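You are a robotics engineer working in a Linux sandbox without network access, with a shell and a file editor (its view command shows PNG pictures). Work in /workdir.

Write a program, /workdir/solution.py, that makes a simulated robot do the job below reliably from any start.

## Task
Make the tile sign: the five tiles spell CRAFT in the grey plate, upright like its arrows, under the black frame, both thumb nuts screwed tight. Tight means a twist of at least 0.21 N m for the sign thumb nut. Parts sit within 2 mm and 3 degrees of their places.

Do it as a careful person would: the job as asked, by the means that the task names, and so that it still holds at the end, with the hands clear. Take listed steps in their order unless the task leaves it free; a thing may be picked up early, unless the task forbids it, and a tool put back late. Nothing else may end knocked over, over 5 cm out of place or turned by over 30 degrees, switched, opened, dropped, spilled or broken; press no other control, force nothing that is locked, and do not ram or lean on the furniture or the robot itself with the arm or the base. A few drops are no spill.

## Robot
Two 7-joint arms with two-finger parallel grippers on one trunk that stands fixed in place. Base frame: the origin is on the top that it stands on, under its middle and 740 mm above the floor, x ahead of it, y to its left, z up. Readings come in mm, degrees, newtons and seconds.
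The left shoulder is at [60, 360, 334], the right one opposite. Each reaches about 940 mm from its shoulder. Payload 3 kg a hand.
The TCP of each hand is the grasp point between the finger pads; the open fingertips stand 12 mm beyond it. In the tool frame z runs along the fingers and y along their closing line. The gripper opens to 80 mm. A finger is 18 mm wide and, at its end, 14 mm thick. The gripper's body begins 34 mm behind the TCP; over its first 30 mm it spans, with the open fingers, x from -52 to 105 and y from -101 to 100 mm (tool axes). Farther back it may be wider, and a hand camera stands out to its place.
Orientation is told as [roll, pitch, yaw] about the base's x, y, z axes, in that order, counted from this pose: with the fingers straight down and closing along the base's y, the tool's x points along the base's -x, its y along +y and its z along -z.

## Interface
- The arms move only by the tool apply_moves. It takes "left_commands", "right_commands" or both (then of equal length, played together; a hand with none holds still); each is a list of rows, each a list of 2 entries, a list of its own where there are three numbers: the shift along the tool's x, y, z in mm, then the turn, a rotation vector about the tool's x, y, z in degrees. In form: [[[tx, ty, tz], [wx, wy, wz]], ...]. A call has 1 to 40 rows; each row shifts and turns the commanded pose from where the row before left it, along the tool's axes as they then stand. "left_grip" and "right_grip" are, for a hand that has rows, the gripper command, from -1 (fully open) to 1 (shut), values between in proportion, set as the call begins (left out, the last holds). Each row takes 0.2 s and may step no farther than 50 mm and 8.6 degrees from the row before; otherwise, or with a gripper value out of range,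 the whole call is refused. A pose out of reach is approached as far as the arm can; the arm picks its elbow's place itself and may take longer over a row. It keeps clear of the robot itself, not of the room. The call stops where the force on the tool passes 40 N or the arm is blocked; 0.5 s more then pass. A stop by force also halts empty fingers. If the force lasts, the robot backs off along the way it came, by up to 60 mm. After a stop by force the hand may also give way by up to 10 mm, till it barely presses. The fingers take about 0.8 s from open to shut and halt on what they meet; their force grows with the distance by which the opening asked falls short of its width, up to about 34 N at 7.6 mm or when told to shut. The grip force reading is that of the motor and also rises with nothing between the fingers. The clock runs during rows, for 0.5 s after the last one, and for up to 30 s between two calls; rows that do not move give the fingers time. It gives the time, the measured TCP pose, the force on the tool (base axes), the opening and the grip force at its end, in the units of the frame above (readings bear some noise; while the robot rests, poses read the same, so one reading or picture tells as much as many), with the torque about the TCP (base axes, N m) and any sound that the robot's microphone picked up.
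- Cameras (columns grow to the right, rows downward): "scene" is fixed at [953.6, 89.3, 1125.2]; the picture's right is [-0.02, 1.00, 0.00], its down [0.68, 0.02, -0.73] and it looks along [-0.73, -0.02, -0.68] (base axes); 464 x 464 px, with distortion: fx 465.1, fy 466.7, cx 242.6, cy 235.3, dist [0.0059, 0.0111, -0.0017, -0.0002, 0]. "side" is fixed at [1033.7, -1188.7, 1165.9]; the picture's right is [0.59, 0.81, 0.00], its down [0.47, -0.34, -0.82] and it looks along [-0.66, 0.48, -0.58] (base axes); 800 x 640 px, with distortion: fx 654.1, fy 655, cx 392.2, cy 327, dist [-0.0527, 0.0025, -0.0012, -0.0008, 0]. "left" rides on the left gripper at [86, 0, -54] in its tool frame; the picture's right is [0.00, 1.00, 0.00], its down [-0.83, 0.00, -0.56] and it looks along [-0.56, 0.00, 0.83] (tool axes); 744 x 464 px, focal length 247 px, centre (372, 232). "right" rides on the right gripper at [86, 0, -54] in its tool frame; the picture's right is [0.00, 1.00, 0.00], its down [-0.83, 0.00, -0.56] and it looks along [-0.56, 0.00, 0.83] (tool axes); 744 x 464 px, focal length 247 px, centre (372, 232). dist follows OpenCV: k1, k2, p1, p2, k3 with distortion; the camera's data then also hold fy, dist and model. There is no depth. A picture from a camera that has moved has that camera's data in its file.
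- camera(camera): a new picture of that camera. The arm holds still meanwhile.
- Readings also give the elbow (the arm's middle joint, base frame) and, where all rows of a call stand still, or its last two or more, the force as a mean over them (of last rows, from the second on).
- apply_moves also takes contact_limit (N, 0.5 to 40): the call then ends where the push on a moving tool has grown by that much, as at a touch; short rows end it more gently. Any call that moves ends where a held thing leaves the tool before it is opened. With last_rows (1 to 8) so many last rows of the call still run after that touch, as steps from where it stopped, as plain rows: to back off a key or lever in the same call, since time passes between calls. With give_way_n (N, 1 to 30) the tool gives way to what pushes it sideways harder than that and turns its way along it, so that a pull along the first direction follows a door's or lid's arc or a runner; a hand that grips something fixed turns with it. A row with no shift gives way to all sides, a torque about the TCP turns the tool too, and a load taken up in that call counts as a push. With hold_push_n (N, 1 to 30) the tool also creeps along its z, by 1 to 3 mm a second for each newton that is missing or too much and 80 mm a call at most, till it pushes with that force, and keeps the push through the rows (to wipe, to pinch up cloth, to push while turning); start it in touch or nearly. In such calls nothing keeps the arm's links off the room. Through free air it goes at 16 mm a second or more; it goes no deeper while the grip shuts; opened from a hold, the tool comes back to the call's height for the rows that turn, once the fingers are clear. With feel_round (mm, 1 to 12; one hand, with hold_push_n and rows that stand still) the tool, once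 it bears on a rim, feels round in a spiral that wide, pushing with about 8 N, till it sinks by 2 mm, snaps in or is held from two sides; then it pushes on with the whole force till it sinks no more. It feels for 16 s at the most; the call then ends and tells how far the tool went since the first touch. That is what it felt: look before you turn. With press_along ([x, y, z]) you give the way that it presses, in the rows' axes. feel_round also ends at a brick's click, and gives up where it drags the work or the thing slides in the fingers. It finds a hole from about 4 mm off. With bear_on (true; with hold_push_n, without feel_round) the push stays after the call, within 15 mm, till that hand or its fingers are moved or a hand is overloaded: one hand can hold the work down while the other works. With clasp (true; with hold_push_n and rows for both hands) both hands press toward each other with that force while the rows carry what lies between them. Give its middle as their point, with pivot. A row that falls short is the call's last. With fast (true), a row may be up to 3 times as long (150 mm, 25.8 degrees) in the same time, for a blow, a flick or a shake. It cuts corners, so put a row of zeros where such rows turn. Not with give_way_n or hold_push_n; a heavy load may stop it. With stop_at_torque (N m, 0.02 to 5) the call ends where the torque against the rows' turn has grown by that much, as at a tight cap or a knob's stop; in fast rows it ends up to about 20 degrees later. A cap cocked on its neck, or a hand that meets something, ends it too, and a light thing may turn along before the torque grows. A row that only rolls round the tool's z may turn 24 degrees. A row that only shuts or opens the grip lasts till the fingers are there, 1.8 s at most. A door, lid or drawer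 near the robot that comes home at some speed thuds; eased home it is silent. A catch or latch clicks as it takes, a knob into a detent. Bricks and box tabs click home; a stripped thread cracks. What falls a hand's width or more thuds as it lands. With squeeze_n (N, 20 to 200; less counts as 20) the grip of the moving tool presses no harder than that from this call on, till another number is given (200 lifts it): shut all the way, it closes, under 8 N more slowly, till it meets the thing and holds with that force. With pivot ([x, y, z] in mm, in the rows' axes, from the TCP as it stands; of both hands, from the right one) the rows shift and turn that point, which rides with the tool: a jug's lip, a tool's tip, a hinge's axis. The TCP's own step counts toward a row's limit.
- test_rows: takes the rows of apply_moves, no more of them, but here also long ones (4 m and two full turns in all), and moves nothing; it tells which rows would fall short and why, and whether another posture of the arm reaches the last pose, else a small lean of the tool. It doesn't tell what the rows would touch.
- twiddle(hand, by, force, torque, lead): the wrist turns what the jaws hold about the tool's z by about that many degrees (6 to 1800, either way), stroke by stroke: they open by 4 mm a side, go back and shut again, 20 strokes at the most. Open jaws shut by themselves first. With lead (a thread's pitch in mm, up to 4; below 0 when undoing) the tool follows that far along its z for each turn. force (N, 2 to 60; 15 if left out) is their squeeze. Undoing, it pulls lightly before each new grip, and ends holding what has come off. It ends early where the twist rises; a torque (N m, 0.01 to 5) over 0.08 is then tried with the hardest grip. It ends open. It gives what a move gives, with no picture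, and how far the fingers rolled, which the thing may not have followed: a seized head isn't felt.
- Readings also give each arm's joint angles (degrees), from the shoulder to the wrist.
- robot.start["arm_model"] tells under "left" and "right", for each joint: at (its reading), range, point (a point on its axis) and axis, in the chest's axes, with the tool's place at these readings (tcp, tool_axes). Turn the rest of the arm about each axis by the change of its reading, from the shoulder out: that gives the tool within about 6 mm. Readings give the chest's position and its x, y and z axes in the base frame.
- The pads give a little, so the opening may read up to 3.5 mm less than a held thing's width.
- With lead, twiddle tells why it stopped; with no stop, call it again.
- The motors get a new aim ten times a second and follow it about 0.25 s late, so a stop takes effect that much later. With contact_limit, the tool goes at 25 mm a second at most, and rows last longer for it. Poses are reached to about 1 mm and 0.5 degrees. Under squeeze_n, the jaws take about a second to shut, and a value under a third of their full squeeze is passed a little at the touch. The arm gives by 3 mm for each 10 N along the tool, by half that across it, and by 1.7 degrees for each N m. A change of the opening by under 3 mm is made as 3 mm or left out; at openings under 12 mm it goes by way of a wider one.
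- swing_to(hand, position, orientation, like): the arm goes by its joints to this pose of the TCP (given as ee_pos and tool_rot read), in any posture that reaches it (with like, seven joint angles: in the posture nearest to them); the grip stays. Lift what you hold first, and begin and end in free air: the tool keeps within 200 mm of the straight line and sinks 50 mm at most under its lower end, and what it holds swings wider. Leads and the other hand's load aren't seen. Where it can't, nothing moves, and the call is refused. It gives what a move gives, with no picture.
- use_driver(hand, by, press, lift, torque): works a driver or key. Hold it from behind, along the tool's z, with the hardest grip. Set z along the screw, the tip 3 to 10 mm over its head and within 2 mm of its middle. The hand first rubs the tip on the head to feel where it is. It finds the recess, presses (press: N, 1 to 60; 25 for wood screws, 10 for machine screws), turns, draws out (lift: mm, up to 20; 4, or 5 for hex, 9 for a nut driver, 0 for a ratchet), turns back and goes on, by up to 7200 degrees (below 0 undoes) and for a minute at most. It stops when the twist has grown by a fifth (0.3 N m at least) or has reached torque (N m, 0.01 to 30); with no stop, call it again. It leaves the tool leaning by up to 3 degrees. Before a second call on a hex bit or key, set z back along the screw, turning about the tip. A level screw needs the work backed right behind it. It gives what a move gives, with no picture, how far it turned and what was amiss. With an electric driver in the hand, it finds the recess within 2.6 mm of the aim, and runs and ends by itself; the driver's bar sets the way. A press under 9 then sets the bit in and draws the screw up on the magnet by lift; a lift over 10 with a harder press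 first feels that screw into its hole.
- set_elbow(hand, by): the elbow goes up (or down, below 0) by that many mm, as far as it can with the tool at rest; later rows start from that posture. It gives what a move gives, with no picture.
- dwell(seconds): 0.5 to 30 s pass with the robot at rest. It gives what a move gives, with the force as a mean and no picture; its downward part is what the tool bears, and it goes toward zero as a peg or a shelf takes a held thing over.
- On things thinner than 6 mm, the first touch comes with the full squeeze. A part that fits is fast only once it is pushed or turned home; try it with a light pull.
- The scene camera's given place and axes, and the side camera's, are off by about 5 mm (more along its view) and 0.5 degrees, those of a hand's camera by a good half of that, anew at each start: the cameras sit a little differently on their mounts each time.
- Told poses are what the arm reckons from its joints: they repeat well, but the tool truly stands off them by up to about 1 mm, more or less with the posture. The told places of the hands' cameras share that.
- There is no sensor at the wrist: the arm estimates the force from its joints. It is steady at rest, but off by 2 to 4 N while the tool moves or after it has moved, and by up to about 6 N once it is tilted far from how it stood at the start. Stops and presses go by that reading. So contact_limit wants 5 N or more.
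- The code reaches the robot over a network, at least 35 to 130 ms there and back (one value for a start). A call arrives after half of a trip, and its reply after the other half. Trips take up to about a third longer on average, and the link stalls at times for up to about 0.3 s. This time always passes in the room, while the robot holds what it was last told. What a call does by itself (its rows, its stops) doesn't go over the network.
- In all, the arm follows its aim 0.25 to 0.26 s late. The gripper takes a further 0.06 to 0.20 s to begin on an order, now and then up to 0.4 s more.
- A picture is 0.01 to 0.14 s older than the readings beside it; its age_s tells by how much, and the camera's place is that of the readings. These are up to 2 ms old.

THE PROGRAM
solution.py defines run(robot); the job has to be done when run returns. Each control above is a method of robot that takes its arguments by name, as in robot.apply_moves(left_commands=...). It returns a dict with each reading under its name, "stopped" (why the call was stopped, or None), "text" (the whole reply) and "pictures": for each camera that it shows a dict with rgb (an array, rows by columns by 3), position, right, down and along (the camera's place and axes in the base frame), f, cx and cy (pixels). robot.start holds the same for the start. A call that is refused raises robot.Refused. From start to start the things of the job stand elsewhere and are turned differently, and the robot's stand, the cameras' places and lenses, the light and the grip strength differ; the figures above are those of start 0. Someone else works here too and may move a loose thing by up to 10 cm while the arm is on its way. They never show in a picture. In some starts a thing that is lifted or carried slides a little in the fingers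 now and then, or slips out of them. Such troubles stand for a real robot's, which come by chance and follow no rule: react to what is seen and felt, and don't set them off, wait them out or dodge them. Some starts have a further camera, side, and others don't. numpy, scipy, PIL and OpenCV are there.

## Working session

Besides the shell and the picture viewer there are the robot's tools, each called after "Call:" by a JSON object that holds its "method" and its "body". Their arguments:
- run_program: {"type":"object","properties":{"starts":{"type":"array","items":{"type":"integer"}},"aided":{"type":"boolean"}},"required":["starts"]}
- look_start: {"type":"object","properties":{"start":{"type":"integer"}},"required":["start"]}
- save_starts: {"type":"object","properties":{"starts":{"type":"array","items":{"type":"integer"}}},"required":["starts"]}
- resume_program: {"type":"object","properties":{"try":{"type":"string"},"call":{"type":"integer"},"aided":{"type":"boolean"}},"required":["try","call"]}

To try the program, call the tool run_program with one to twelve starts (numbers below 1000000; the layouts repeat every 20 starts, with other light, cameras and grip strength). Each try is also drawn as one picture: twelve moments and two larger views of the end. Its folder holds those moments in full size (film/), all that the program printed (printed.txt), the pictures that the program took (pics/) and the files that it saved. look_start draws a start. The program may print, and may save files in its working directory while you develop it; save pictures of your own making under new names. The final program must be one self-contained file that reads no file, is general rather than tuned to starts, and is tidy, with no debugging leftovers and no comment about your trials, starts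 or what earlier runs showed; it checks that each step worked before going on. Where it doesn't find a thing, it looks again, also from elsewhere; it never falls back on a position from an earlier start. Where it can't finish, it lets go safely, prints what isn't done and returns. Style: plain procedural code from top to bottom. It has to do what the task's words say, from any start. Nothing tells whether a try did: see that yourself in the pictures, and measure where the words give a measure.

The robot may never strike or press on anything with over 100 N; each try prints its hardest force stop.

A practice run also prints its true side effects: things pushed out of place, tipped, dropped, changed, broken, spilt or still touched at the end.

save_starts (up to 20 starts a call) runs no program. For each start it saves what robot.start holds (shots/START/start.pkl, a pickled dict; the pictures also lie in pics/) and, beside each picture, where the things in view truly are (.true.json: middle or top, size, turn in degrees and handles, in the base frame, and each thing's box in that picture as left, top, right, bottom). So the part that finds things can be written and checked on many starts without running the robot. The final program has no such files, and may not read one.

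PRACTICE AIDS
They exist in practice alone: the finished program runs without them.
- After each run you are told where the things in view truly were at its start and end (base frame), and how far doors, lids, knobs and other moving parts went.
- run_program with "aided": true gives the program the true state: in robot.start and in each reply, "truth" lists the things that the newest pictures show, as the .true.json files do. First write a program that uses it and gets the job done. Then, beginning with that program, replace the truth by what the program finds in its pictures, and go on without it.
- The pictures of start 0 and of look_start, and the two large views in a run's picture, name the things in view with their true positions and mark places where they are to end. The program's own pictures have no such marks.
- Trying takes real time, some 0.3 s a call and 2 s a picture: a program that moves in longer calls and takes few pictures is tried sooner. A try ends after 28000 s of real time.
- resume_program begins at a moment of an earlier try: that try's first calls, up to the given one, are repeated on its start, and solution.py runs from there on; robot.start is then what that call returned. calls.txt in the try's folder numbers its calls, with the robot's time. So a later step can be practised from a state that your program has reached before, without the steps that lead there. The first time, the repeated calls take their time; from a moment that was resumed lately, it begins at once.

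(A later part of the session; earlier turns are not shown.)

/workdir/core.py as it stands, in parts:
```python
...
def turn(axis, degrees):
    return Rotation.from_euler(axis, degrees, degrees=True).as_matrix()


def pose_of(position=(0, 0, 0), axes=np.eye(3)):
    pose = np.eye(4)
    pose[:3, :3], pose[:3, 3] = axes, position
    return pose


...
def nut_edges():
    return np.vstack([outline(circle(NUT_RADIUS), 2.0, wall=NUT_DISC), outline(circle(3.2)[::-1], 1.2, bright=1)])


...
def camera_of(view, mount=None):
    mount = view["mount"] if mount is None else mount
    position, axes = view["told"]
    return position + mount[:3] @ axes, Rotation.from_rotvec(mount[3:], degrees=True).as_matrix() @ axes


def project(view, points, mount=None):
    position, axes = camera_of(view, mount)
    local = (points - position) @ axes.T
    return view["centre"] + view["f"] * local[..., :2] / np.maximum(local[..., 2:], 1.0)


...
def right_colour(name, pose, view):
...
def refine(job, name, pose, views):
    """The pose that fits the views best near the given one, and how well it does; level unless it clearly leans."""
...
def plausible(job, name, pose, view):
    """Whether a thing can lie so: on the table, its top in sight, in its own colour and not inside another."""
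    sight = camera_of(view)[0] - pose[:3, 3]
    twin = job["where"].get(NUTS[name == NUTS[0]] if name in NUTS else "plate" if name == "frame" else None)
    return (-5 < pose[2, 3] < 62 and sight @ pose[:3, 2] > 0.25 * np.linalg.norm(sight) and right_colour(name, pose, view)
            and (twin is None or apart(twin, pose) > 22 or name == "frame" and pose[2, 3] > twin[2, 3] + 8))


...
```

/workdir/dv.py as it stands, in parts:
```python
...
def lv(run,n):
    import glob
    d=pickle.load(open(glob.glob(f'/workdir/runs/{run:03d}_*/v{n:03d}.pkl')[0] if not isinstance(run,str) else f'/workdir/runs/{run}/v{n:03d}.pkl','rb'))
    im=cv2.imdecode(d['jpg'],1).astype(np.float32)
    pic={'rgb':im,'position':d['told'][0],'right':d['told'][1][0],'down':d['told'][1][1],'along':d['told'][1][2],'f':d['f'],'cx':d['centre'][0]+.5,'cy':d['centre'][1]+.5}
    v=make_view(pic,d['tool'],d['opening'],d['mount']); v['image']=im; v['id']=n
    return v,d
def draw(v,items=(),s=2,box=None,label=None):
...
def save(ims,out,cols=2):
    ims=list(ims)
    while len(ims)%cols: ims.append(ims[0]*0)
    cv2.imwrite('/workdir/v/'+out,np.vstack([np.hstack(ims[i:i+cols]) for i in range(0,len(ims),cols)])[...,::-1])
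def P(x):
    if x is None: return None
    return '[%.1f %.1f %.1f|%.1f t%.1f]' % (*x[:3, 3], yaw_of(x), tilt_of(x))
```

Call:
{"method": "run_program", "body": {"starts": [1,6,13,14,16,17,18,20], "aided": true}}

```text
start 1: the program ran to its end; ended at 513 s after 351 calls; force stops 0; side effects: none; picture: runs/033_start1/film.png
truly, at the start (base frame, mm): sign plate middle [388.0, -65.0, 19.0], turned 91.0 degrees; purple letter tile middle [259.0, -363.0, 20.0], turned 89.0 degrees; green letter tile middle [257.0, -453.0, 20.0], turned 179.0 degrees; yellow letter tile middle [349.0, -365.0, 20.0], turned 89.0 degrees; red letter tile middle [320.0, 186.0, 20.0], turned 14.0 degrees; blue letter tile middle [298.0, 273.0, 20.0], turned 104.0 degrees; sign frame middle [234.0, -89.0, 23.0], turned 93.0 degrees; sign thumb nut middle [360.0, -477.0, 16.0], turned -134.0 degrees; sign thumb nut middle [405.0, 316.0, 16.0], turned -116.0 degrees; left tile board middle [303.0, -409.0, 8.0], turned 89.0 degrees; right tile board middle [353.0, 241.0, 8.0], turned 104.0 degrees
truly, at the end (base frame, mm): sign plate middle [388.0, -65.0, 19.0], turned 91.0 degrees; purple letter tile middle [385.0, 51.0, 16.0], turned 92.0 degrees; green letter tile middle [389.0, -65.0, 16.0], turned 91.0 degrees; yellow letter tile middle [389.0, -123.0, 16.0], turned 92.0 degrees; red letter tile middle [391.0, -181.0, 16.0], turned 92.0 degrees; blue letter tile middle [387.0, -7.0, 16.0], turned 91.0 degrees; sign frame middle [388.0, -65.0, 24.0], turned 91.0 degrees; sign thumb nut middle [392.0, -225.0, 34.0], turned -159.0 degrees; sign thumb nut middle [384.0, 95.0, 34.0], turned 155.0 degrees; first print browser page middle [287.0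, 642.0, 553.0], turned to -44.0 degrees (shut -55.0, open 55.0); second print browser page middle [304.0, 707.0, 553.0], turned to -36.0 degrees (shut -55.0, open 55.0)
truly, parts that move: first print browser page turns from -55 (shut) to 55 (open) degrees: -44 at the start, -44 to -44 on the way, -44 at the end; second print browser page turns from -55 (shut) to 55 (open) degrees: -36 at the start, -36 to -36 on the way, -36 at the end
                                                                                                                                                                                                                                                                                                                                                                                                                                                                                                                                                                                                                                                                                                                                                                                                                                                                                                                                                                                                                                                                                                                                                                                                                                                                                                                                                                                                                                                                                                                                                                                                                                                                                                                                                                                                                                                                                                                                                                                                                                  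                                                                                                                                                                                                                                                                                                                                                                                                                                            
END ['C', 'R', 'A', 'F', 'T', 'frame', 'first nut', 'second nut'] {'first nut': 1, 'second nut': -1} 351 calls 529 s

start 6: the program ran to its end; ended at 519 s after 355 calls; force stops 0; side effects: none; picture: runs/033_start6/film.png
truly, at the start (base frame, mm): sign plate middle [435.0, 12.0, 19.0], turned 100.0 degrees; purple letter tile middle [262.0, -245.0, 20.0], turned 68.0 degrees; green letter tile middle [228.0, -328.0, 20.0], turned 158.0 degrees; yellow letter tile middle [345.0, -279.0, 20.0], turned 68.0 degrees; red letter tile middle [290.0, 288.0, 20.0], turned -3.0 degrees; blue letter tile middle [295.0, 378.0, 20.0], turned 87.0 degrees; sign frame middle [266.0, 18.0, 23.0], turned 82.0 degrees; sign thumb nut middle [332.0, -368.0, 16.0], turned -37.0 degrees; sign thumb nut middle [421.0, 298.0, 16.0], turned 47.0 degrees; right tile board middle [338.0, 330.0, 8.0], turned 87.0 degrees; left tile board middle [286.0, -304.0, 8.0], turned 68.0 degrees; frame rest board middle [266.0, 18.0, 10.0], turned 82.0 degrees
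truly, at the end (base frame, mm): sign plate middle [436.0, 11.0, 19.0], turned 100.0 degrees; purple letter tile middle [415.0, 125.0, 16.0], turned 100.0 degrees; green letter tile middle [435.0, 11.0, 16.0], turned 100.0 degrees; yellow letter tile middle [446.0, -46.0, 16.0], turned 100.0 degrees; red letter tile middle [455.0, -103.0, 16.0], turned 100.0 degrees; blue letter tile middle [426.0, 68.0, 16.0], turned 100.0 degrees; sign frame middle [435.0, 12.0, 24.0], turned 100.0 degrees; sign thumb nut middle [464.0, -146.0, 34.0], turned -58.0 degrees; sign thumb nut middle [408.0, 169.0, 34.0], turned 20.0 degrees; first print browser page middle [287.0, 742.0, 553.0], turned to -44.0 degrees (shut -55.0, open 55.0); second print browser page middle [304.0, 807.0, 553.0], turned to -36.0 degrees (shut -55.0, open 55.0)
truly, parts that move: first print browser page turns from -55 (shut) to 55 (open) degrees: -44 at the start, -44 to -44 on the way, -44 at the end; second print browser page turns from -55 (shut) to 55 (open) degrees: -36 at the start, -36 to -36 on the way, -36 at the end
                                                                                                                                                                                                                                                                                                                                                                                                                                                                                                                                                                                                                                                                                                                                                                                                                                                                                                                                                                                                                                                                                                                                                                                                                                                                                                                                   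                                                                                                                                                                                                                                                                                                                                                                                                                                                                                                                                                                                                                                                                                                                                                                                                                                                                                                                                                                                                                                                                                                                                           
END ['C', 'R', 'A', 'F', 'T', 'frame', 'first nut', 'second nut'] {'first nut': 1, 'second nut': -1} 355 calls 539 s

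start 13: the program ran to its end; ended at 547 s after 375 calls; force stops 0; side effects: none; picture: runs/033_start13/film.png
truly, at the start (base frame, mm): sign plate middle [398.0, 113.0, 19.0], turned 90.0 degrees; purple letter tile middle [274.0, -146.0, 20.0], turned 97.0 degrees; green letter tile middle [285.0, -235.0, 20.0], turned -173.0 degrees; yellow letter tile middle [364.0, -135.0, 20.0], turned 97.0 degrees; red letter tile middle [315.0, 397.0, 20.0], turned 13.0 degrees; blue letter tile middle [294.0, 485.0, 20.0], turned 103.0 degrees; sign frame middle [218.0, 128.0, 23.0], turned 99.0 degrees; sign thumb nut middle [349.0, -259.0, 16.0], turned -150.0 degrees; sign thumb nut middle [364.0, 446.0, 16.0], turned 87.0 degrees; right tile board middle [348.0, 452.0, 8.0], turned 103.0 degrees; first print browser page middle [287.0, 842.0, 553.0], turned to -44.0 degrees (shut -55.0, open 55.0); left tile board middle [324.0, -185.0, 8.0], turned 97.0 degrees
truly, at the end (base frame, mm): sign plate middle [398.0, 114.0, 19.0], turned 90.0 degrees; purple letter tile middle [398.0, 229.0, 16.0], turned 90.0 degrees; green letter tile middle [398.0, 114.0, 16.0], turned 90.0 degrees; yellow letter tile middle [397.0, 56.0, 16.0], turned 90.0 degrees; red letter tile middle [397.0, -2.0, 16.0], turned 90.0 degrees; blue letter tile middle [398.0, 172.0, 16.0], turned 90.0 degrees; sign frame middle [397.0, 113.0, 24.0], turned 90.0 degrees; sign thumb nut middle [397.0, -46.0, 34.0], turned 177.0 degrees; sign thumb nut middle [399.0, 274.0, 34.0], turned -11.0 degrees
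truly, parts that move: first print browser page turns from -55 (shut) to 55 (open) degrees: -44 at the start, -44 to -44 on the way, -44 at the end
                                                                                                                                                                                                                                                                                                                                                                                                                                                                                                                                                                                                                                                                                                                                                                                                                                                                                                                                                                                                                                                                                                                                                                                                                                                                                                                                                                                                                                                                                                                                                                                                                                                                                                                                                                                                                                                                                                                                                                                                                                                                                                                                                                                                                                                                                                                                           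                                                                                                                                   
END ['C', 'R', 'A', 'F', 'T', 'frame', 'first nut', 'second nut'] {'first nut': 1, 'second nut': -1} 375 calls 575 s

start 14: the program ran to its end; ended at 579 s after 377 calls; force stops 0; side effects: none; picture: runs/033_start14/film.png
truly, at the start (base frame, mm): sign plate middle [254.0, -85.0, 19.0], turned -97.0 degrees; purple letter tile middle [397.0, 236.0, 20.0], turned -66.0 degrees; green letter tile middle [360.0, 318.0, 20.0], turned 24.0 degrees; yellow letter tile middle [315.0, 199.0, 20.0], turned -66.0 degrees; red letter tile middle [353.0, -353.0, 20.0], turned -174.0 degrees; blue letter tile middle [363.0, -443.0, 20.0], turned -84.0 degrees; sign frame middle [433.0, -57.0, 23.0], turned -107.0 degrees; sign thumb nut middle [276.0, 304.0, 16.0], turned -112.0 degrees; sign thumb nut middle [278.0, -387.0, 16.0], turned -98.0 degrees; right tile board middle [313.0, -403.0, 8.0], turned -84.0 degrees; frame rest board middle [433.0, -57.0, 10.0], turned -107.0 degrees; first print browser page middle [363.0, -792.0, 553.0], turned to -44.0 degrees (shut -55.0, open 55.0)
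truly, at the end (base frame, mm): sign plate middle [253.0, -85.0, 19.0], turned -97.0 degrees; purple letter tile middle [239.0, -201.0, 16.0], turned -96.0 degrees; green letter tile middle [253.0, -86.0, 16.0], turned -97.0 degrees; yellow letter tile middle [260.0, -28.0, 16.0], turned -97.0 degrees; red letter tile middle [266.0, 30.0, 16.0], turned -97.0 degrees; blue letter tile middle [246.0, -143.0, 16.0], turned -97.0 degrees; sign frame middle [252.0, -85.0, 24.0], turned -97.0 degrees; sign thumb nut middle [272.0, 74.0, 34.0], turned 150.0 degrees; sign thumb nut middle [234.0, -244.0, 34.0], turned -160.0 degrees; first print browser page middle [363.0, -792.0, 553.0], turned to -44.0 degrees (shut -55.0, open 55.0)
truly, parts that move: first print browser page turns from -55 (shut) to 55 (open) degrees: -44 at the start, -44 to -44 on the way, -44 at the end
                                                                                                                                                                                                                                                                                                                                                                                                                                                                                                                                                                                                                                                                                                                                                                                                                                                                                                                                                                                                                                                                                                                                                                                                                                                                                                                                                                                                                                                                                                                                                                     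                                                                                                                                                                                                                                                                                                                                                                                                                                                                                                                                                                                                                                                                                                                                                                                                                                                                                                         
END ['C', 'R', 'A', 'F', 'T', 'frame', 'first nut', 'second nut'] {'first nut': -1, 'second nut': 1} 377 calls 655 s

start 16: the program ran to its end; ended at 562 s after 362 calls; force stops 0; side effects: none; picture: runs/033_start16/film.png
truly, at the start (base frame, mm): sign plate middle [403.0, -8.0, 19.0], turned 96.0 degrees; purple letter tile middle [263.0, -295.0, 20.0], turned 98.0 degrees; green letter tile middle [276.0, -384.0, 20.0], turned -172.0 degrees; yellow letter tile middle [352.0, -282.0, 20.0], turned 98.0 degrees; red letter tile middle [285.0, 281.0, 20.0], turned -12.0 degrees; blue letter tile middle [303.0, 369.0, 20.0], turned 78.0 degrees; sign frame middle [232.0, -12.0, 23.0], turned 90.0 degrees; sign thumb nut middle [407.0, -395.0, 16.0], turned 150.0 degrees; sign thumb nut middle [364.0, 324.0, 16.0], turned 8.0 degrees; right tile board middle [338.0, 316.0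, 8.0], turned 78.0 degrees; left tile board middle [314.0, -333.0, 8.0], turned 98.0 degrees; frame rest board middle [232.0, -12.0, 10.0], turned 90.0 degrees
truly, at the end (base frame, mm): sign plate middle [403.0, -9.0, 19.0], turned 95.0 degrees; purple letter tile middle [392.0, 106.0, 16.0], turned 96.0 degrees; green letter tile middle [403.0, -10.0, 16.0], turned 95.0 degrees; yellow letter tile middle [409.0, -67.0, 16.0], turned 95.0 degrees; red letter tile middle [414.0, -125.0, 16.0], turned 96.0 degrees; blue letter tile middle [398.0, 48.0, 16.0], turned 95.0 degrees; sign frame middle [404.0, -9.0, 24.0], turned 95.0 degrees; sign thumb nut middle [388.0, 150.0, 34.0], turned -84.0 degrees; sign thumb nut middle [418.0, -169.0, 34.0], turned 156.0 degrees; first print browser page middle [287.0, 692.0, 553.0], turned to -44.0 degrees (shut -55.0, open 55.0)
truly, parts that move: first print browser page turns from -55 (shut) to 55 (open) degrees: -44 at the start, -44 to -44 on the way, -44 at the end
                                                                                                                                                                                                                                                                                                                                                                                                                                                                                                                                                                                                                                                                                                                                                                                                                                                                                                                                                                                                                                                                                                                                                                                                                                                                                                                                                                                                               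                                                                                                                                                                                                                                                                                                                                                                                                                                                                                                                                                                                                                                                                                                                                                                                                                                                                                                                                                                                                                                                               
END ['C', 'R', 'A', 'F', 'T', 'frame', 'first nut', 'second nut'] {'first nut': -1, 'second nut': 1} 362 calls 596 s

start 17: the program ran to its end; ended at 527 s after 342 calls; force stops 0; side effects: none; picture: runs/033_start17/film.png
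truly, at the start (base frame, mm): sign plate middle [386.0, 93.0, 19.0], turned 94.0 degrees; purple letter tile middle [274.0, -184.0, 20.0], turned 93.0 degrees; green letter tile middle [279.0, -274.0, 20.0], turned -177.0 degrees; yellow letter tile middle [364.0, -180.0, 20.0], turned 93.0 degrees; red letter tile middle [315.0, 352.0, 20.0], turned -8.0 degrees; blue letter tile middle [328.0, 441.0, 20.0], turned 82.0 degrees; sign frame middle [217.0, 77.0, 23.0], turned 75.0 degrees; sign thumb nut middle [404.0, -297.0, 16.0], turned -6.0 degrees; sign thumb nut middle [412.0, 313.0, 16.0], turned 93.0 degrees; right tile board middle [366.0, 391.0, 8.0], turned 82.0 degrees
truly, at the end (base frame, mm): sign plate middle [385.0, 92.0, 19.0], turned 94.0 degrees; purple letter tile middle [376.0, 208.0, 16.0], turned 94.0 degrees; green letter tile middle [384.0, 92.0, 16.0], turned 94.0 degrees; yellow letter tile middle [389.0, 34.0, 16.0], turned 94.0 degrees; red letter tile middle [393.0, -23.0, 16.0], turned 94.0 degrees; blue letter tile middle [381.0, 150.0, 16.0], turned 94.0 degrees; sign frame middle [385.0, 92.0, 24.0], turned 94.0 degrees; sign thumb nut middle [373.0, 252.0, 34.0], turned 67.0 degrees; sign thumb nut middle [396.0, -68.0, 34.0], turned -116.0 degrees; first print browser page middle [287.0, 792.0, 553.0], turned to -44.0 degrees (shut -55.0, open 55.0)
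truly, parts that move: first print browser page turns from -55 (shut) to 55 (open) degrees: -44 at the start, -44 to -44 on the way, -44 at the end
                                                                                                                                                                                                                                                                                                                                                                                                                                                                                                                                                                                                                                                                                                                                                                                                                                                                                                                                                                                                                                                                                                                                                                                                                                                                                                                                                                                                                                                                                                                                                                                                                                                                                                                                                                                                                                                                                                                                                                                                                                                                                                                                                                                                                                                                                                                                           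                                                                                                                                   
END ['C', 'R', 'A', 'F', 'T', 'frame', 'first nut', 'second nut'] {'first nut': -1, 'second nut': 1} 342 calls 606 s

start 18: the program ran to its end; ended at 675 s after 438 calls; force stops 0; side effects: none; picture: runs/033_start18/film.png
truly, at the start (base frame, mm): sign plate middle [264.0, -57.0, 19.0], turned -89.0 degrees; purple letter tile middle [367.0, 206.0, 20.0], turned -80.0 degrees; green letter tile middle [353.0, 294.0, 20.0], turned 10.0 degrees; yellow letter tile middle [279.0, 191.0, 20.0], turned -80.0 degrees; red letter tile middle [368.0, -369.0, 20.0], turned 160.0 degrees; blue letter tile middle [337.0, -454.0, 20.0], turned -110.0 degrees; sign frame middle [415.0, -73.0, 23.0], turned -100.0 degrees; sign thumb nut middle [235.0, 326.0, 13.0], turned 45.0 degrees; sign thumb nut middle [252.0, -332.0, 16.0], turned 128.0 degrees; frame rest board middle [415.0, -73.0, 10.0], turned -100.0 degrees; right tile board middle [311.0, -396.0, 8.0], turned -110.0 degrees; first print browser page middle [363.0, -792.0, 553.0], turned to -44.0 degrees (shut -55.0, open 55.0); left tile board middle [316.0, 243.0, 8.0], turned -80.0 degrees
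truly, at the end (base frame, mm): sign plate middle [270.0, -55.0, 19.0], turned -91.0 degrees; purple letter tile middle [269.0, -171.0, 16.0], turned -91.0 degrees; green letter tile middle [270.0, -56.0, 16.0], turned -91.0 degrees; yellow letter tile middle [271.0, 2.0, 16.0], turned -91.0 degrees; red letter tile middle [272.0, 60.0, 16.0], turned -91.0 degrees; blue letter tile middle [269.0, -113.0, 16.0], turned -91.0 degrees; sign frame middle [271.0, -56.0, 25.0], turned -91.0 degrees; sign thumb nut middle [235.0, 326.0, 13.0], turned 45.0 degrees; sign thumb nut middle [268.0, -215.0, 34.0], turned -4.0 degrees; first print browser page middle [363.0, -792.0, 553.0], turned to -44.0 degrees (shut -55.0, open 55.0)
truly, parts that move: first print browser page turns from -55 (shut) to 55 (open) degrees: -44 at the start, -44 to -44 on the way, -44 at the end
                                                                                                                                                                                                                                                                                                                                                                                                                                                                                                                                                                                                                                                                                                                                                                                                                                                                                                                                                                                                                                                                                                                                                                                                                                                                                                                                                                                                                                                                                                                                                                         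                                                                                                                                                                                                                                                                                                                                                                                                                                                                                                                                                                                                                                                                                                                                                                                                                                                                                                                                     
END ['C', 'R', 'A', 'F', 'T', 'frame', 'first nut'] {'first nut': 1} 438 calls 626 s

start 20: the program ran to its end; ended at 722 s after 499 calls; force stops 0; side effects: none; picture: runs/033_start20/film.png
truly, at the start (base frame, mm): sign plate middle [345.0, 45.0, 19.0], turned 90.0 degrees; purple letter tile middle [207.0, -268.0, 20.0], turned 105.0 degrees; green letter tile middle [229.0, -355.0, 20.0], turned -165.0 degrees; yellow letter tile middle [294.0, -245.0, 20.0], turned 105.0 degrees; red letter tile middle [229.0, 299.0, 20.0], turned -6.0 degrees; blue letter tile middle [238.0, 388.0, 20.0], turned 84.0 degrees; sign frame middle [196.0, 17.0, 23.0], turned 97.0 degrees; sign thumb nut middle [351.0, -348.0, 16.0], turned 149.0 degrees; sign thumb nut middle [312.0, 401.0, 16.0], turned 23.0 degrees; right tile board middle [278.0, 339.0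, 8.0], turned 84.0 degrees; first print browser page middle [237.0, 742.0, 553.0], turned to -44.0 degrees (shut -55.0, open 55.0)
truly, at the end (base frame, mm): sign plate middle [345.0, 47.0, 19.0], turned 90.0 degrees; purple letter tile middle [345.0, 163.0, 16.0], turned 90.0 degrees; green letter tile middle [345.0, 47.0, 16.0], turned 91.0 degrees; yellow letter tile middle [346.0, -10.0, 16.0], turned 90.0 degrees; red letter tile middle [346.0, -69.0, 16.0], turned 90.0 degrees; blue letter tile middle [345.0, 105.0, 16.0], turned 90.0 degrees; sign frame middle [346.0, 48.0, 24.0], turned 90.0 degrees; sign thumb nut middle [344.0, 207.0, 34.0], turned -145.0 degrees; sign thumb nut middle [346.0, -113.0, 34.0], turned -101.0 degrees; first print browser page middle [237.0, 742.0, 553.0], turned to -44.0 degrees (shut -55.0, open 55.0)
truly, parts that move: first print browser page turns from -55 (shut) to 55 (open) degrees: -44 at the start, -44 to -44 on the way, -44 at the end
                                                                                                                                                                                                                                                                                                                                                                                                                                                                                                                                                                                                                                                                                                                                                                                                                                                                                                                                                                                                                                                                                                                                                                                                                                                                                                                                                                                                                                           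                                                                                                                                                                                                                                                                                                                                                                                                                                                                                                                                                                                                                                                                                                                                                                                                                                                                                                                                                                                                                                   
END ['C', 'R', 'A', 'F', 'T', 'frame', 'first nut', 'second nut'] {'first nut': -1, 'second nut': 1} 499 calls 753 s
```

```bash
cd /workdir && ./lq 033_start18 170 | grep -v '^ *$' | sed -n '/bring  frame/,$p' | cut -c1-170 | head -150
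```

```text
>bring  frame  
  choose_grasp  frame = (right T[0.0 -33.2 2.0|-0.0 t0.0] True) 
  spot  frame v184 [414.77 -72.31  27.44] 25 = P[416.1 -72.7 25.8|80.3 t0.0] 
 pick_up  = (right True) 
  see_plate  v198 = True P[262.5 -57.4 11.1|-88.8 t0.0]
  see_frame_in_hand  right = True T[0.1 -33.3 1.6|0.1 t0.1]P[262.4 -57.3 65.1|91.1 t0.2][([262.0, -56.0, 19.0], -89.0, 0), ([262.0, -58.0, 62.0], -89.0, 0)]
  see_frame_in_hand  right = True T[-0.4 -33.5 1.4|0.2 t0.4]P[262.5 -56.8 52.0|91.2 t0.2][([262.0, -56.0, 19.0], -89.0, 0), ([263.0, -58.0, 49.0], -89.0, 0)]
   #209 291s r apply T[296.0 -56.6 44.8|91.5 t0.2] w18.0 q [ 44  14   6 157 -10   9 -32] F [0.3, -2.5, -0.6] M-0.04 G30  STOP row 3 (right hand): touch was asked; the com
  sink  right 40.47 = 4.33 
  see_plate  v215 = True P[262.3 -58.5 11.1|-88.8 t0.0]
  see_frame_in_hand  right = True T[-0.5 -33.4 1.1|0.2 t0.3]P[262.3 -58.9 65.2|91.2 t0.7][([262.0, -57.0, 19.0], -89.0, 0), ([262.0, -59.0, 62.0], -89.0, 1)]
  see_frame_in_hand  right = True T[-0.5 -33.8 0.9|0.3 t0.4]P[262.3 -58.7 52.9|91.2 t0.2][([262.0, -57.0, 19.0], -89.0, 0), ([262.0, -59.0, 49.0], -89.0, 0)]
  sink  right 40.01 = 0.19 
  see_frame_in_hand  right = True T[0.1 -33.8 0.8|0.4 t0.2]P[262.5 -58.1 39.5|91.1 t0.2][([262.0, -57.0, 19.0], -89.0, 0), ([263.0, -58.0, 36.0], -89.0, 0)]
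  sink  right 33.50 8 = 0.00 
 lay_frame  = True 
  spot  frame v235 [262.82 -58.68  32.8 ] 25 = P[263.0 -58.7 26.7|91.2 t0.0] 
 check_frame  right frame = True 
bring  = True 
>bring  first nut  
  choose_grasp  first nut = (left T[0.0 0.0 3.0|-150.0 t0.0] True) 
  spot  first nut v242 [ 249.03 -331.95   19.72] 25 = P[251.6 -332.1 22.1|-0.0 t0.0] 
 pick_up  = (left True) 
   see_in_hand  left v251 = False T[0.2 0.1 3.3|-150.0 t0.0]
   see_plate  v251 = True P[262.8 -58.0 10.9|-88.7 t0.0]
   see_in_hand  left v254 = True T[-0.7 0.5 2.3|-150.0 t0.0]
  sight_load  left T[266.3 -217.7 78.0|-148.8 t0.0] = True 
   #259 349s l apply T[265.7 -217.3 50.1|-148.4 t0.0] w28.8 q [ 61  37  10 112 -11  32 -71] F [-0.9, -0.5, 1.2] M-0.02 G29  STOP row 5 (left hand): touch was asked; the c
  sink  left 47.23 9 = 2.87 
 set_nut  = True 
   see_plate  v263 = True P[262.6 -57.8 10.8|-88.7 t0.0]
  see_on_stud  left first nut = True 
 check_nut  left first nut = True 
bring  = True 
>tighten  first nut
 sink  left 49.22 = -0.12 
 >screw_down  left T[266.1 -217.5 78.0|-115.4 t0.0]
  twist_borne  left = 0.00 
  twist_borne  left = 0.01 
  twist_borne  left = 0.01 
  twist_borne  left = -0.01 
  twist_borne  left = 0.04 
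  twist_borne  left = 0.02 
  twist_borne  left = 0.32 
 screw_down  = True 
  see_plate  v308 = False P[262.6 -57.8 10.8|-88.7 t0.0]
  see_plate  v310 = False P[262.6 -57.8 10.8|-88.7 t0.0]
 see_on_stud  left first nut = True 
tighten  = True 
>bring  second nut  
  choose_grasp  second nut = (left T[5.2 -5.8 2.1|-48.2 t40.5] False) 
 pick_up  = None 
  choose_grasp  second nut = (right T[4.2 -6.2 2.4|123.8 t38.7] False) 
  spot  second nut v320 [237.16 333.77  18.72] 25 = None 
  spot  second nut v320 [237.16 333.77  18.72] 140 = None 
  spot  second nut v323 [237.16 333.77  18.72] 25 = None 
  spot  second nut v323 [237.16 333.77  18.72] 140 = None 
  spot  second nut v326 [237.16 333.77  18.72] 25 = None 
  spot  second nut v326 [237.16 333.77  18.72] 140 = None 
 pick_up  = None 
 >survey  (second nut)
  spot  second nut v329 (390 30 22) 300 = None 
  spot  second nut v332 (390 -30 22) 300 = None 
  spot  second nut v335 (390 280 22) 300 = None 
  spot  second nut v338 (390 -280 22) 300 = None 
  spot  second nut v341 (390 120 22) 300 = None 
  spot  second nut v344 (390 -120 22) 300 = None 
  spot  second nut v347 (390 330 22) 300 = P[237.4 332.3 19.9|-2.8 t47.8] 
 survey  = True 
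  choose_grasp  second nut = (left T[5.2 -6.0 2.0|-49.0 t41.1] False) 
 pick_up  = None 
   #351 test right hand would fall short: row 1 (row 1: the arm would meet the other arm; short by 82.0 mm and 7.0 degrees; no clear posture reaches the last pose from he
  choose_grasp  second nut = (right T[4.1 -6.4 2.3|123.0 t39.2] False) 
  spot  second nut v357 [237.38 332.27  19.9 ] 25 = None 
  spot  second nut v357 [237.38 332.27  19.9 ] 140 = None 
  spot  second nut v360 [237.38 332.27  19.9 ] 25 = None 
  spot  second nut v360 [237.38 332.27  19.9 ] 140 = None 
  spot  second nut v363 [237.38 332.27  19.9 ] 25 = None 
  spot  second nut v363 [237.38 332.27  19.9 ] 140 = None 
 pick_up  = None 
 >survey  (second nut)
  spot  second nut v366 (390 280 22) 300 = None 
  spot  second nut v369 (390 -280 22) 300 = None 
  spot  second nut v372 (390 120 22) 300 = None 
  spot  second nut v375 (390 -120 22) 300 = None 
  spot  second nut v378 (390 330 22) 300 = P[236.3 331.9 19.5|6.8 t43.5] 
 survey  = True 
  choose_grasp  second nut = (right T[4.4 -5.7 2.6|-52.4 t36.8] False) 
 pick_up  = None 
  choose_grasp  second nut = (right T[4.4 -5.7 2.6|-52.4 t36.8] False) 
 pick_up  = None 
  choose_grasp  second nut = (right T[4.4 -5.7 2.6|-52.4 t36.8] False) 
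 pick_up  = None 
   #386 test right hand would fall short: row 1 (row 1: the arm would meet the other arm; short by 107.0 mm and 9.0 degrees; no clear posture reaches the last pose from h
  choose_grasp  second nut = (right T[3.4 -6.0 2.8|119.6 t34.9] False) 
  spot  second nut v392 [236.34 331.95  19.53] 25 = None 
  spot  second nut v392 [236.34 331.95  19.53] 140 = None 
  #393 test right hand would fall short: row 4, 5 (row 4: the arm would meet the other arm; short by 0.0 mm and 6.0 degrees; no clear posture reaches the last pose from h
  #396 test right hand would fall short: row 3 (row 3: the arm would meet the other arm; short by 10.0 mm and 0.0 degrees; no clear posture reaches the last pose from her
  spot  second nut v399 [236.34 331.95  19.53] 25 = None 
  spot  second nut v399 [236.34 331.95  19.53] 140 = None 
 pick_up  = None 
 >survey  (second nut)
  spot  second nut v402 (390 120 22) 300 = None 
  spot  second nut v405 (390 -120 22) 300 = None 
  spot  second nut v408 (390 330 22) 300 = None 
  spot  second nut v410 (390 -330 22) 300 = None 
  spot  second nut v413 (390 0 22) 300 = None 
  spot  second nut v416 (390 0 22) 300 = None 
  spot  second nut v419 (390 380 22) 300 = None 
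  spot  second nut v421 (390 -380 22) 300 = None 
  spot  second nut v423 (390 300 22) 300 = None 
  spot  second nut v425 (390 -300 22) 300 = None 
  spot  second nut v428 (390 30 22) 300 = None 
  spot  second nut v431 (390 -30 22) 300 = None 
  spot  second nut v434 (390 280 22) 300 = None 
  spot  second nut v437 (390 -280 22) 300 = None 
 survey  = False 
bring  = False 
Not done: second nut
END ['C', 'R', 'A', 'F', 'T', 'frame', 'first nut'] {'first nut': 1} 438 calls 626 s
```

```bash
cd /workdir && cat > t60.py <<'E'
from dv import *
ims=[]
T=pose_of((236.5,331,18.0),turn('z',78)@turn('y',48)@turn('z',-78))
for n in (320,323,326,357,392,399,408,419):
    v,d=lv('033_start18',n)
    c=project(v,np.array([236,328,15.]))
    x,y=int(c[0]),int(c[1]); x=np.clip(x,70,674); y=np.clip(y,60,404)
    job=d['job']
    pose,share=refine(job,'second nut',T,[v])
    ims.append(draw(v,[(nut_edges(),pose)],3,(x-70,y-60,x+70,y+60)))
    sight=camera_of(v)[0]-T[:3,3]
    print(n,camera_of(v)[0],'cos %.2f'%(sight@T[:3,2]/np.linalg.norm(sight)),P(pose),'%.2f'%share,plausible(job,'second nut',pose,v),right_colour('second nut',pose,v))
save(ims,'a.png',4)
E
python3 t60.py; ./lg 033_start18 170 | grep -v '^ *$' | grep -v '^ *fit' | sed -n '/>screw_down/,/^tighten/p' | cut -c1-200; ./lg 033_start18 170 | grep -v '^ *fit' | sed -n '/>bring  second/,/#327/p' | cut -c1-200
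```

```text
320 [300.05 272.64 124.34] cos 0.28 [235.6 332.2 15.8|-0.1 t45.9] 0.00 True True
323 [230.99 259.23 124.85] cos 0.14 [236.4 332.4 14.9|-3.1 t48.0] 0.00 False True
326 [386.76 214.14 268.65] cos 0.34 [237.5 330.9 16.8|-5.5 t49.2] 0.00 False True
357 [299.72 269.93 123.84] cos 0.26 [236.3 330.2 18.7|-2.1 t49.8] 0.00 False True
392 [304.06 277.13 125.03] cos 0.31 [234.7 332.6 14.3|-0.8 t46.3] 0.00 True True
399 [391.07 218.83 269.53] cos 0.35 [237.1 331.4 16.3|-6.0 t48.1] 0.59 True True
408 [420.64 414.83 334.76] cos 0.80 [235.2 331.5 15.8|-8.0 t47.8] 0.72 True True
419 [459.95 351.35 255.26] cos 0.64 [235.4 331.6 17.0|-8.0 t46.9] 0.65 True True
 >screw_down  left T[266.1 -217.5 78.0|-115.4 t0.0]
  #269 360s l apply T[266.4 -217.3 48.6|4.8 t0.1] w40.8 q [ 88  38 -18 111  20  34  62] F [0.2, 0.9, 0.5] M0.20 G0  
  #270 364s l apply T[266.1 -216.4 48.4|124.4 t0.2] w29.1 q [  42   41   29  111  -32   36 -144] F [-1.1, 4.5, 1.3] M0.19 G23 [(40.0, -108.0)] 
  #271 368s l apply T[265.6 -217.2 48.3|5.3 t0.2] w41.1 q [ 87  38 -16 112  18  33  64] F [0.2, 0.9, -0.4] M0.09 G0  
  #272 372s l apply T[265.7 -218.2 47.8|124.4 t0.1] w29.1 q [  42   42   29  110  -33   36 -144] F [-1.7, 1.2, 0.5] M0.09 G23 [(39.0, 12.0)] 
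  #273 375s l apply T[266.8 -217.2 48.0|5.2 t0.1] w41.1 q [ 86  38 -16 112  18  33  64] F [0.0, 0.5, -0.2] M0.21 G0  
  #274 379s l apply T[265.8 -216.7 47.6|124.1 t0.1] w29.1 q [  41   42   29  110  -33   36 -144] F [-1.1, 5.4, 1.0] M0.22 G23 [(38.0, 131.0)] 
  #275 383s l apply T[266.6 -217.5 47.1|5.1 t0.1] w41.1 q [ 86  38 -16 112  18  33  64] F [0.7, -0.3, 0.8] M0.21 G0  
  #276 387s l apply T[265.8 -217.4 46.7|124.4 t0.1] w29.1 q [  41   42   29  110  -33   36 -144] F [-0.1, 0.5, 1.2] M0.15 G24 [(38.0, -109.0)] 
  #277 390s l apply T[266.7 -217.6 46.4|5.1 t0.2] w41.1 q [ 86  38 -16 112  18  32  63] F [0.4, 0.9, -0.1] M0.13 G0  
  #278 394s l apply T[265.7 -217.2 45.8|124.3 t0.1] w29.4 q [  41   42   29  110  -34   36 -144] F [-1.4, 2.9, 0.8] M-0.01 G23 [(37.0, 10.0)] 
  #279 398s l apply T[266.0 -217.6 45.6|5.2 t0.1] w41.4 q [ 86  38 -16 111  18  33  64] F [0.1, 0.1, 0.4] M0.17 G0  
  #280 401s l apply T[266.3 -217.4 45.1|124.2 t0.0] w29.4 q [  41   42   30  110  -34   37 -144] F [-0.7, 1.0, 0.7] M0.20 G24 [(36.0, 130.0)] 
  #281 405s l apply T[266.4 -217.5 45.2|5.1 t0.2] w41.4 q [ 87  38 -16 112  19  33  63] F [0.0, 0.0, 0.4] M0.21 G0  
  #282 408s l apply T[265.7 -217.2 44.8|124.5 t0.3] w29.4 q [  41   42   30  110  -34   36 -143] F [-0.7, -0.9, 0.6] M0.07 G23 [(36.0, -110.0)] 
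  #283 412s l apply T[267.0 -217.0 44.2|5.1 t0.3] w41.4 q [ 85  38 -15 111  18  33  64] F [0.0, -0.4, 0.4] M0.24 G0  
  #284 416s l apply T[266.2 -217.1 43.9|124.4 t0.1] w29.4 q [  41   42   30  110  -34   36 -144] F [-1.8, 4.2, -1.1] M0.21 G24 [(35.0, 11.0)] 
  #285 419s l apply T[266.3 -217.5 44.0|4.9 t0.1] w41.4 q [ 86  38 -15 111  18  32  64] F [0.0, 1.0, 0.6] M0.20 G0  
  #286 423s l apply T[265.9 -217.5 43.3|124.3 t0.1] w29.4 q [  40   43   30  110  -35   36 -143] F [-0.4, 0.0, 0.1] M0.11 G24 [(34.0, 131.0)] 
  #287 425s l apply T[266.0 -217.7 44.6|-115.2 t0.4] w41.4 q [ 62  37   9 112  -9  32 -39] F [0.5, -0.2, -0.1] M0.29 G0  
   #288 427s l apply T[266.2 -217.5 44.2|-122.7 t0.1] w29.1 q [ 60  38  10 112 -11  32 -45] F [0.3, -0.6, -0.2] M0.27 G24 [(34.0, 124.0)] 
   #289 428s l apply T[266.2 -217.4 44.1|-122.7 t0.1] w41.1 q [ 60  38  10 112 -11  32 -45] F [0.3, -0.2, -0.2] M0.27 G0  
  twist_borne  left = 0.00 
   #290 430s l apply T[266.2 -217.4 44.1|-130.4 t0.1] w29.1 q [ 58  38  12 112 -13  32 -51] F [0.4, -0.5, 0.4] M0.07 G24 [(34.0, 116.0)] 
   #291 431s l apply T[266.3 -217.6 43.9|-130.4 t0.1] w41.1 q [ 59  38  12 112 -13  32 -51] F [0.5, -0.6, 0.4] M0.06 G0  
  twist_borne  left = 0.01 
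   #292 433s l apply T[266.3 -217.6 43.9|-137.8 t0.2] w29.1 q [ 58  38  12 112 -13  32 -59] F [0.2, 0.0, 0.6] M0.13 G24 [(34.0, 109.0)] 
   #293 434s l apply T[266.3 -217.6 43.8|-137.8 t0.2] w41.1 q [ 58  38  12 112 -13  32 -59] F [0.1, 0.4, 0.3] M0.12 G0  
  twist_borne  left = 0.01 
   #294 436s l apply T[266.4 -217.6 43.8|-145.3 t0.2] w29.1 q [ 57  38  13 112 -15  32 -65] F [-0.7, 0.9, 0.7] M0.20 G23 [(34.0, 101.0)] 
   #295 437s l apply T[266.4 -217.6 43.7|-145.3 t0.2] w41.1 q [ 57  38  13 112 -15  32 -65] F [-0.4, 0.8, 0.5] M0.21 G0  
  twist_borne  left = -0.01 
   #296 439s l apply T[266.4 -217.6 43.6|-152.6 t0.2] w29.1 q [ 55  38  15 111 -17  32 -71] F [0.0, 0.0, 0.7] M0.18 G24 [(34.0, 94.0)] 
   #297 440s l apply T[266.4 -217.6 43.6|-153.1 t0.2] w41.1 q [ 55  38  15 111 -17  32 -72] F [0.0, -0.1, 0.7] M0.14 G0  
  twist_borne  left = 0.04 
   #298 442s l apply T[266.4 -217.6 43.5|-160.4 t0.2] w29.1 q [ 54  39  16 111 -19  33 -78] F [1.0, 0.0, 0.9] M0.19 G24 [(34.0, 86.0)] 
   #299 443s l apply T[266.4 -217.6 43.5|-160.4 t0.2] w41.1 q [ 54  39  16 111 -19  33 -78] F [0.8, -0.2, 0.7] M0.17 G0  
  twist_borne  left = 0.02 
  #300 446s l apply T[265.9 -217.4 43.9|4.9 t0.1] w41.1 q [ 85  38 -15 112  17  32  64] F [0.0, 0.0, 0.0] M0.20 G0  
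  #301 449s l apply T[266.3 -217.7 44.2|124.7 t0.1] w29.1 q [  41   42   30  110  -34   37 -143] F [-0.9, 1.0, 0.9] M0.43 G30 [(34.0, -4.0)] 
  #302 451s l apply T[266.9 -217.4 43.9|-114.9 t0.1] w40.8 q [ 63  37   8 112  -9  32 -39] F [0.7, 1.1, 0.5] M0.21 G0  
   #303 453s l apply T[266.1 -217.5 43.5|-122.4 t0.2] w29.4 q [ 61  38   9 112 -11  32 -45] F [0.7, 0.7, 0.8] M0.48 G29 [(34.0, -4.0)] 
   #304 454s l apply T[266.1 -217.5 43.4|-123.0 t0.2] w41.4 q [ 61  38   9 112 -11  32 -45] F [1.0, 0.4, 0.8] M0.16 G0  
  twist_borne  left = 0.32 
 screw_down  = True 
 #305 455s l apply T[266.1 -217.5 43.5|-123.0 t0.2] w41.4 q [ 61  38   9 112 -11  32 -45] F [1.2, 0.4, 0.8] M0.16 G0  
 #306 456s l apply T[265.8 -217.3 78.0|-123.0 t0.2] w41.4 q [ 60  33  10 113 -10  35 -46] F [-0.3, 0.2, -0.5] M0.15 G0  
  #307 457s l apply T[267.4 -217.7 78.0|169.2 t0.2] w41.4 q [  48   35   22  112  -22   37 -106] F [-0.3, -0.9, 0.9] M0.33 G0  
  #309 460s l apply T[265.9 -217.7 77.6|-39.9 t0.3] w41.4 q [ 76  33  -6 113   5  34  27] F [-0.7, 0.5, 0.4] M0.27 G0  
  see_plate  v308 = False P[262.6 -57.8 10.8|-88.7 t0.0]
  see_plate  v310 = False P[262.6 -57.8 10.8|-88.7 t0.0]
 see_on_stud  left first nut = True 
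tighten  = True 
>bring  second nut  
 >pick_up  second nut
  choose_grasp  second nut = (left T[5.2 -5.8 2.1|-48.2 t40.5] False) 
  #312 461s l apply T[266.3 -217.1 77.7|-40.4 t0.3] w41.4 q [ 76  33  -6 113   5  34  27] F [-1.2, 0.6, 0.3] M0.29 G0  
 pick_up  = None 
 >pick_up  second nut
   #313 462s l apply T[286.0 -185.7 135.0|-40.3 t0.2] w41.4 q [ 74  23  -6 119   4  38  24] F [-0.2, -0.3, 0.0] M0.10 G0  
   #314 466s l swing T[429.6 390.4 540.5|-0.2 t0.2] w41.4 q [ -4 -32   0 119   0  93  -5] F [0.2, -1.3, -0.5] M0.12 G0  
  choose_grasp  second nut = (right T[4.2 -6.2 2.4|123.8 t38.7] False) 
  #316 467s r apply T[430.1 -390.0 539.6|-0.1 t0.2] w42.0 q [ -3 -32  -1 119   0  93  -4] F [0.1, 0.5, -1.0] M-0.13 G0  
  #317 470s r swing T[336.3 282.0 134.5|113.5 t18.4] w42.0 q [ 59  52   9  67   0  79 -49] F [2.1, -0.6, 0.9] M-0.20 G0  
  #319 471s r apply T[250.1 340.6 65.3|113.4 t18.4] w42.0 q [ 67  65  10  54   0  78 -42] F [0.9, -1.6, -1.9] M-0.11 G0  
  spot  second nut v320 [237.16 333.77  18.72] 25 = None 
  spot  second nut v320 [237.16 333.77  18.72] 140 = None 
  #322 475s r apply T[250.8 340.8 65.9|63.6 t18.3] w42.0 q [65 54  8 76 14 56 -3] F [-0.6, -1.4, 1.2] M-0.19 G0  
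  spot  second nut v323 [237.16 333.77  18.72] 25 = None 
  spot  second nut v323 [237.16 333.77  18.72] 140 = None 
  #324 477s r apply T[336.5 281.6 134.9|63.6 t18.4] w42.0 q [ 58  43   6  84  15  61 -10] F [-0.9, -1.5, 0.7] M-0.17 G0  
  #325 479s r swing T[337.0 282.0 210.1|113.5 t18.2] w42.0 q [ 58  47  11  64  -1  86 -48] F [-1.3, -0.5, -1.5] M-0.23 G0  
  spot  second nut v326 [237.16 333.77  18.72] 25 = None 
  spot  second nut v326 [237.16 333.77  18.72] 140 = None 
 pick_up  = None 
 >survey  (second nut)
  #327 482s r swing T[430.1 -390.2 540.5|0.0 t0.2] w42.0 q [ -4 -32  -1 119   0  93  -4] F [1.1, -2.2, 0.5] M-0.06 G0  
```

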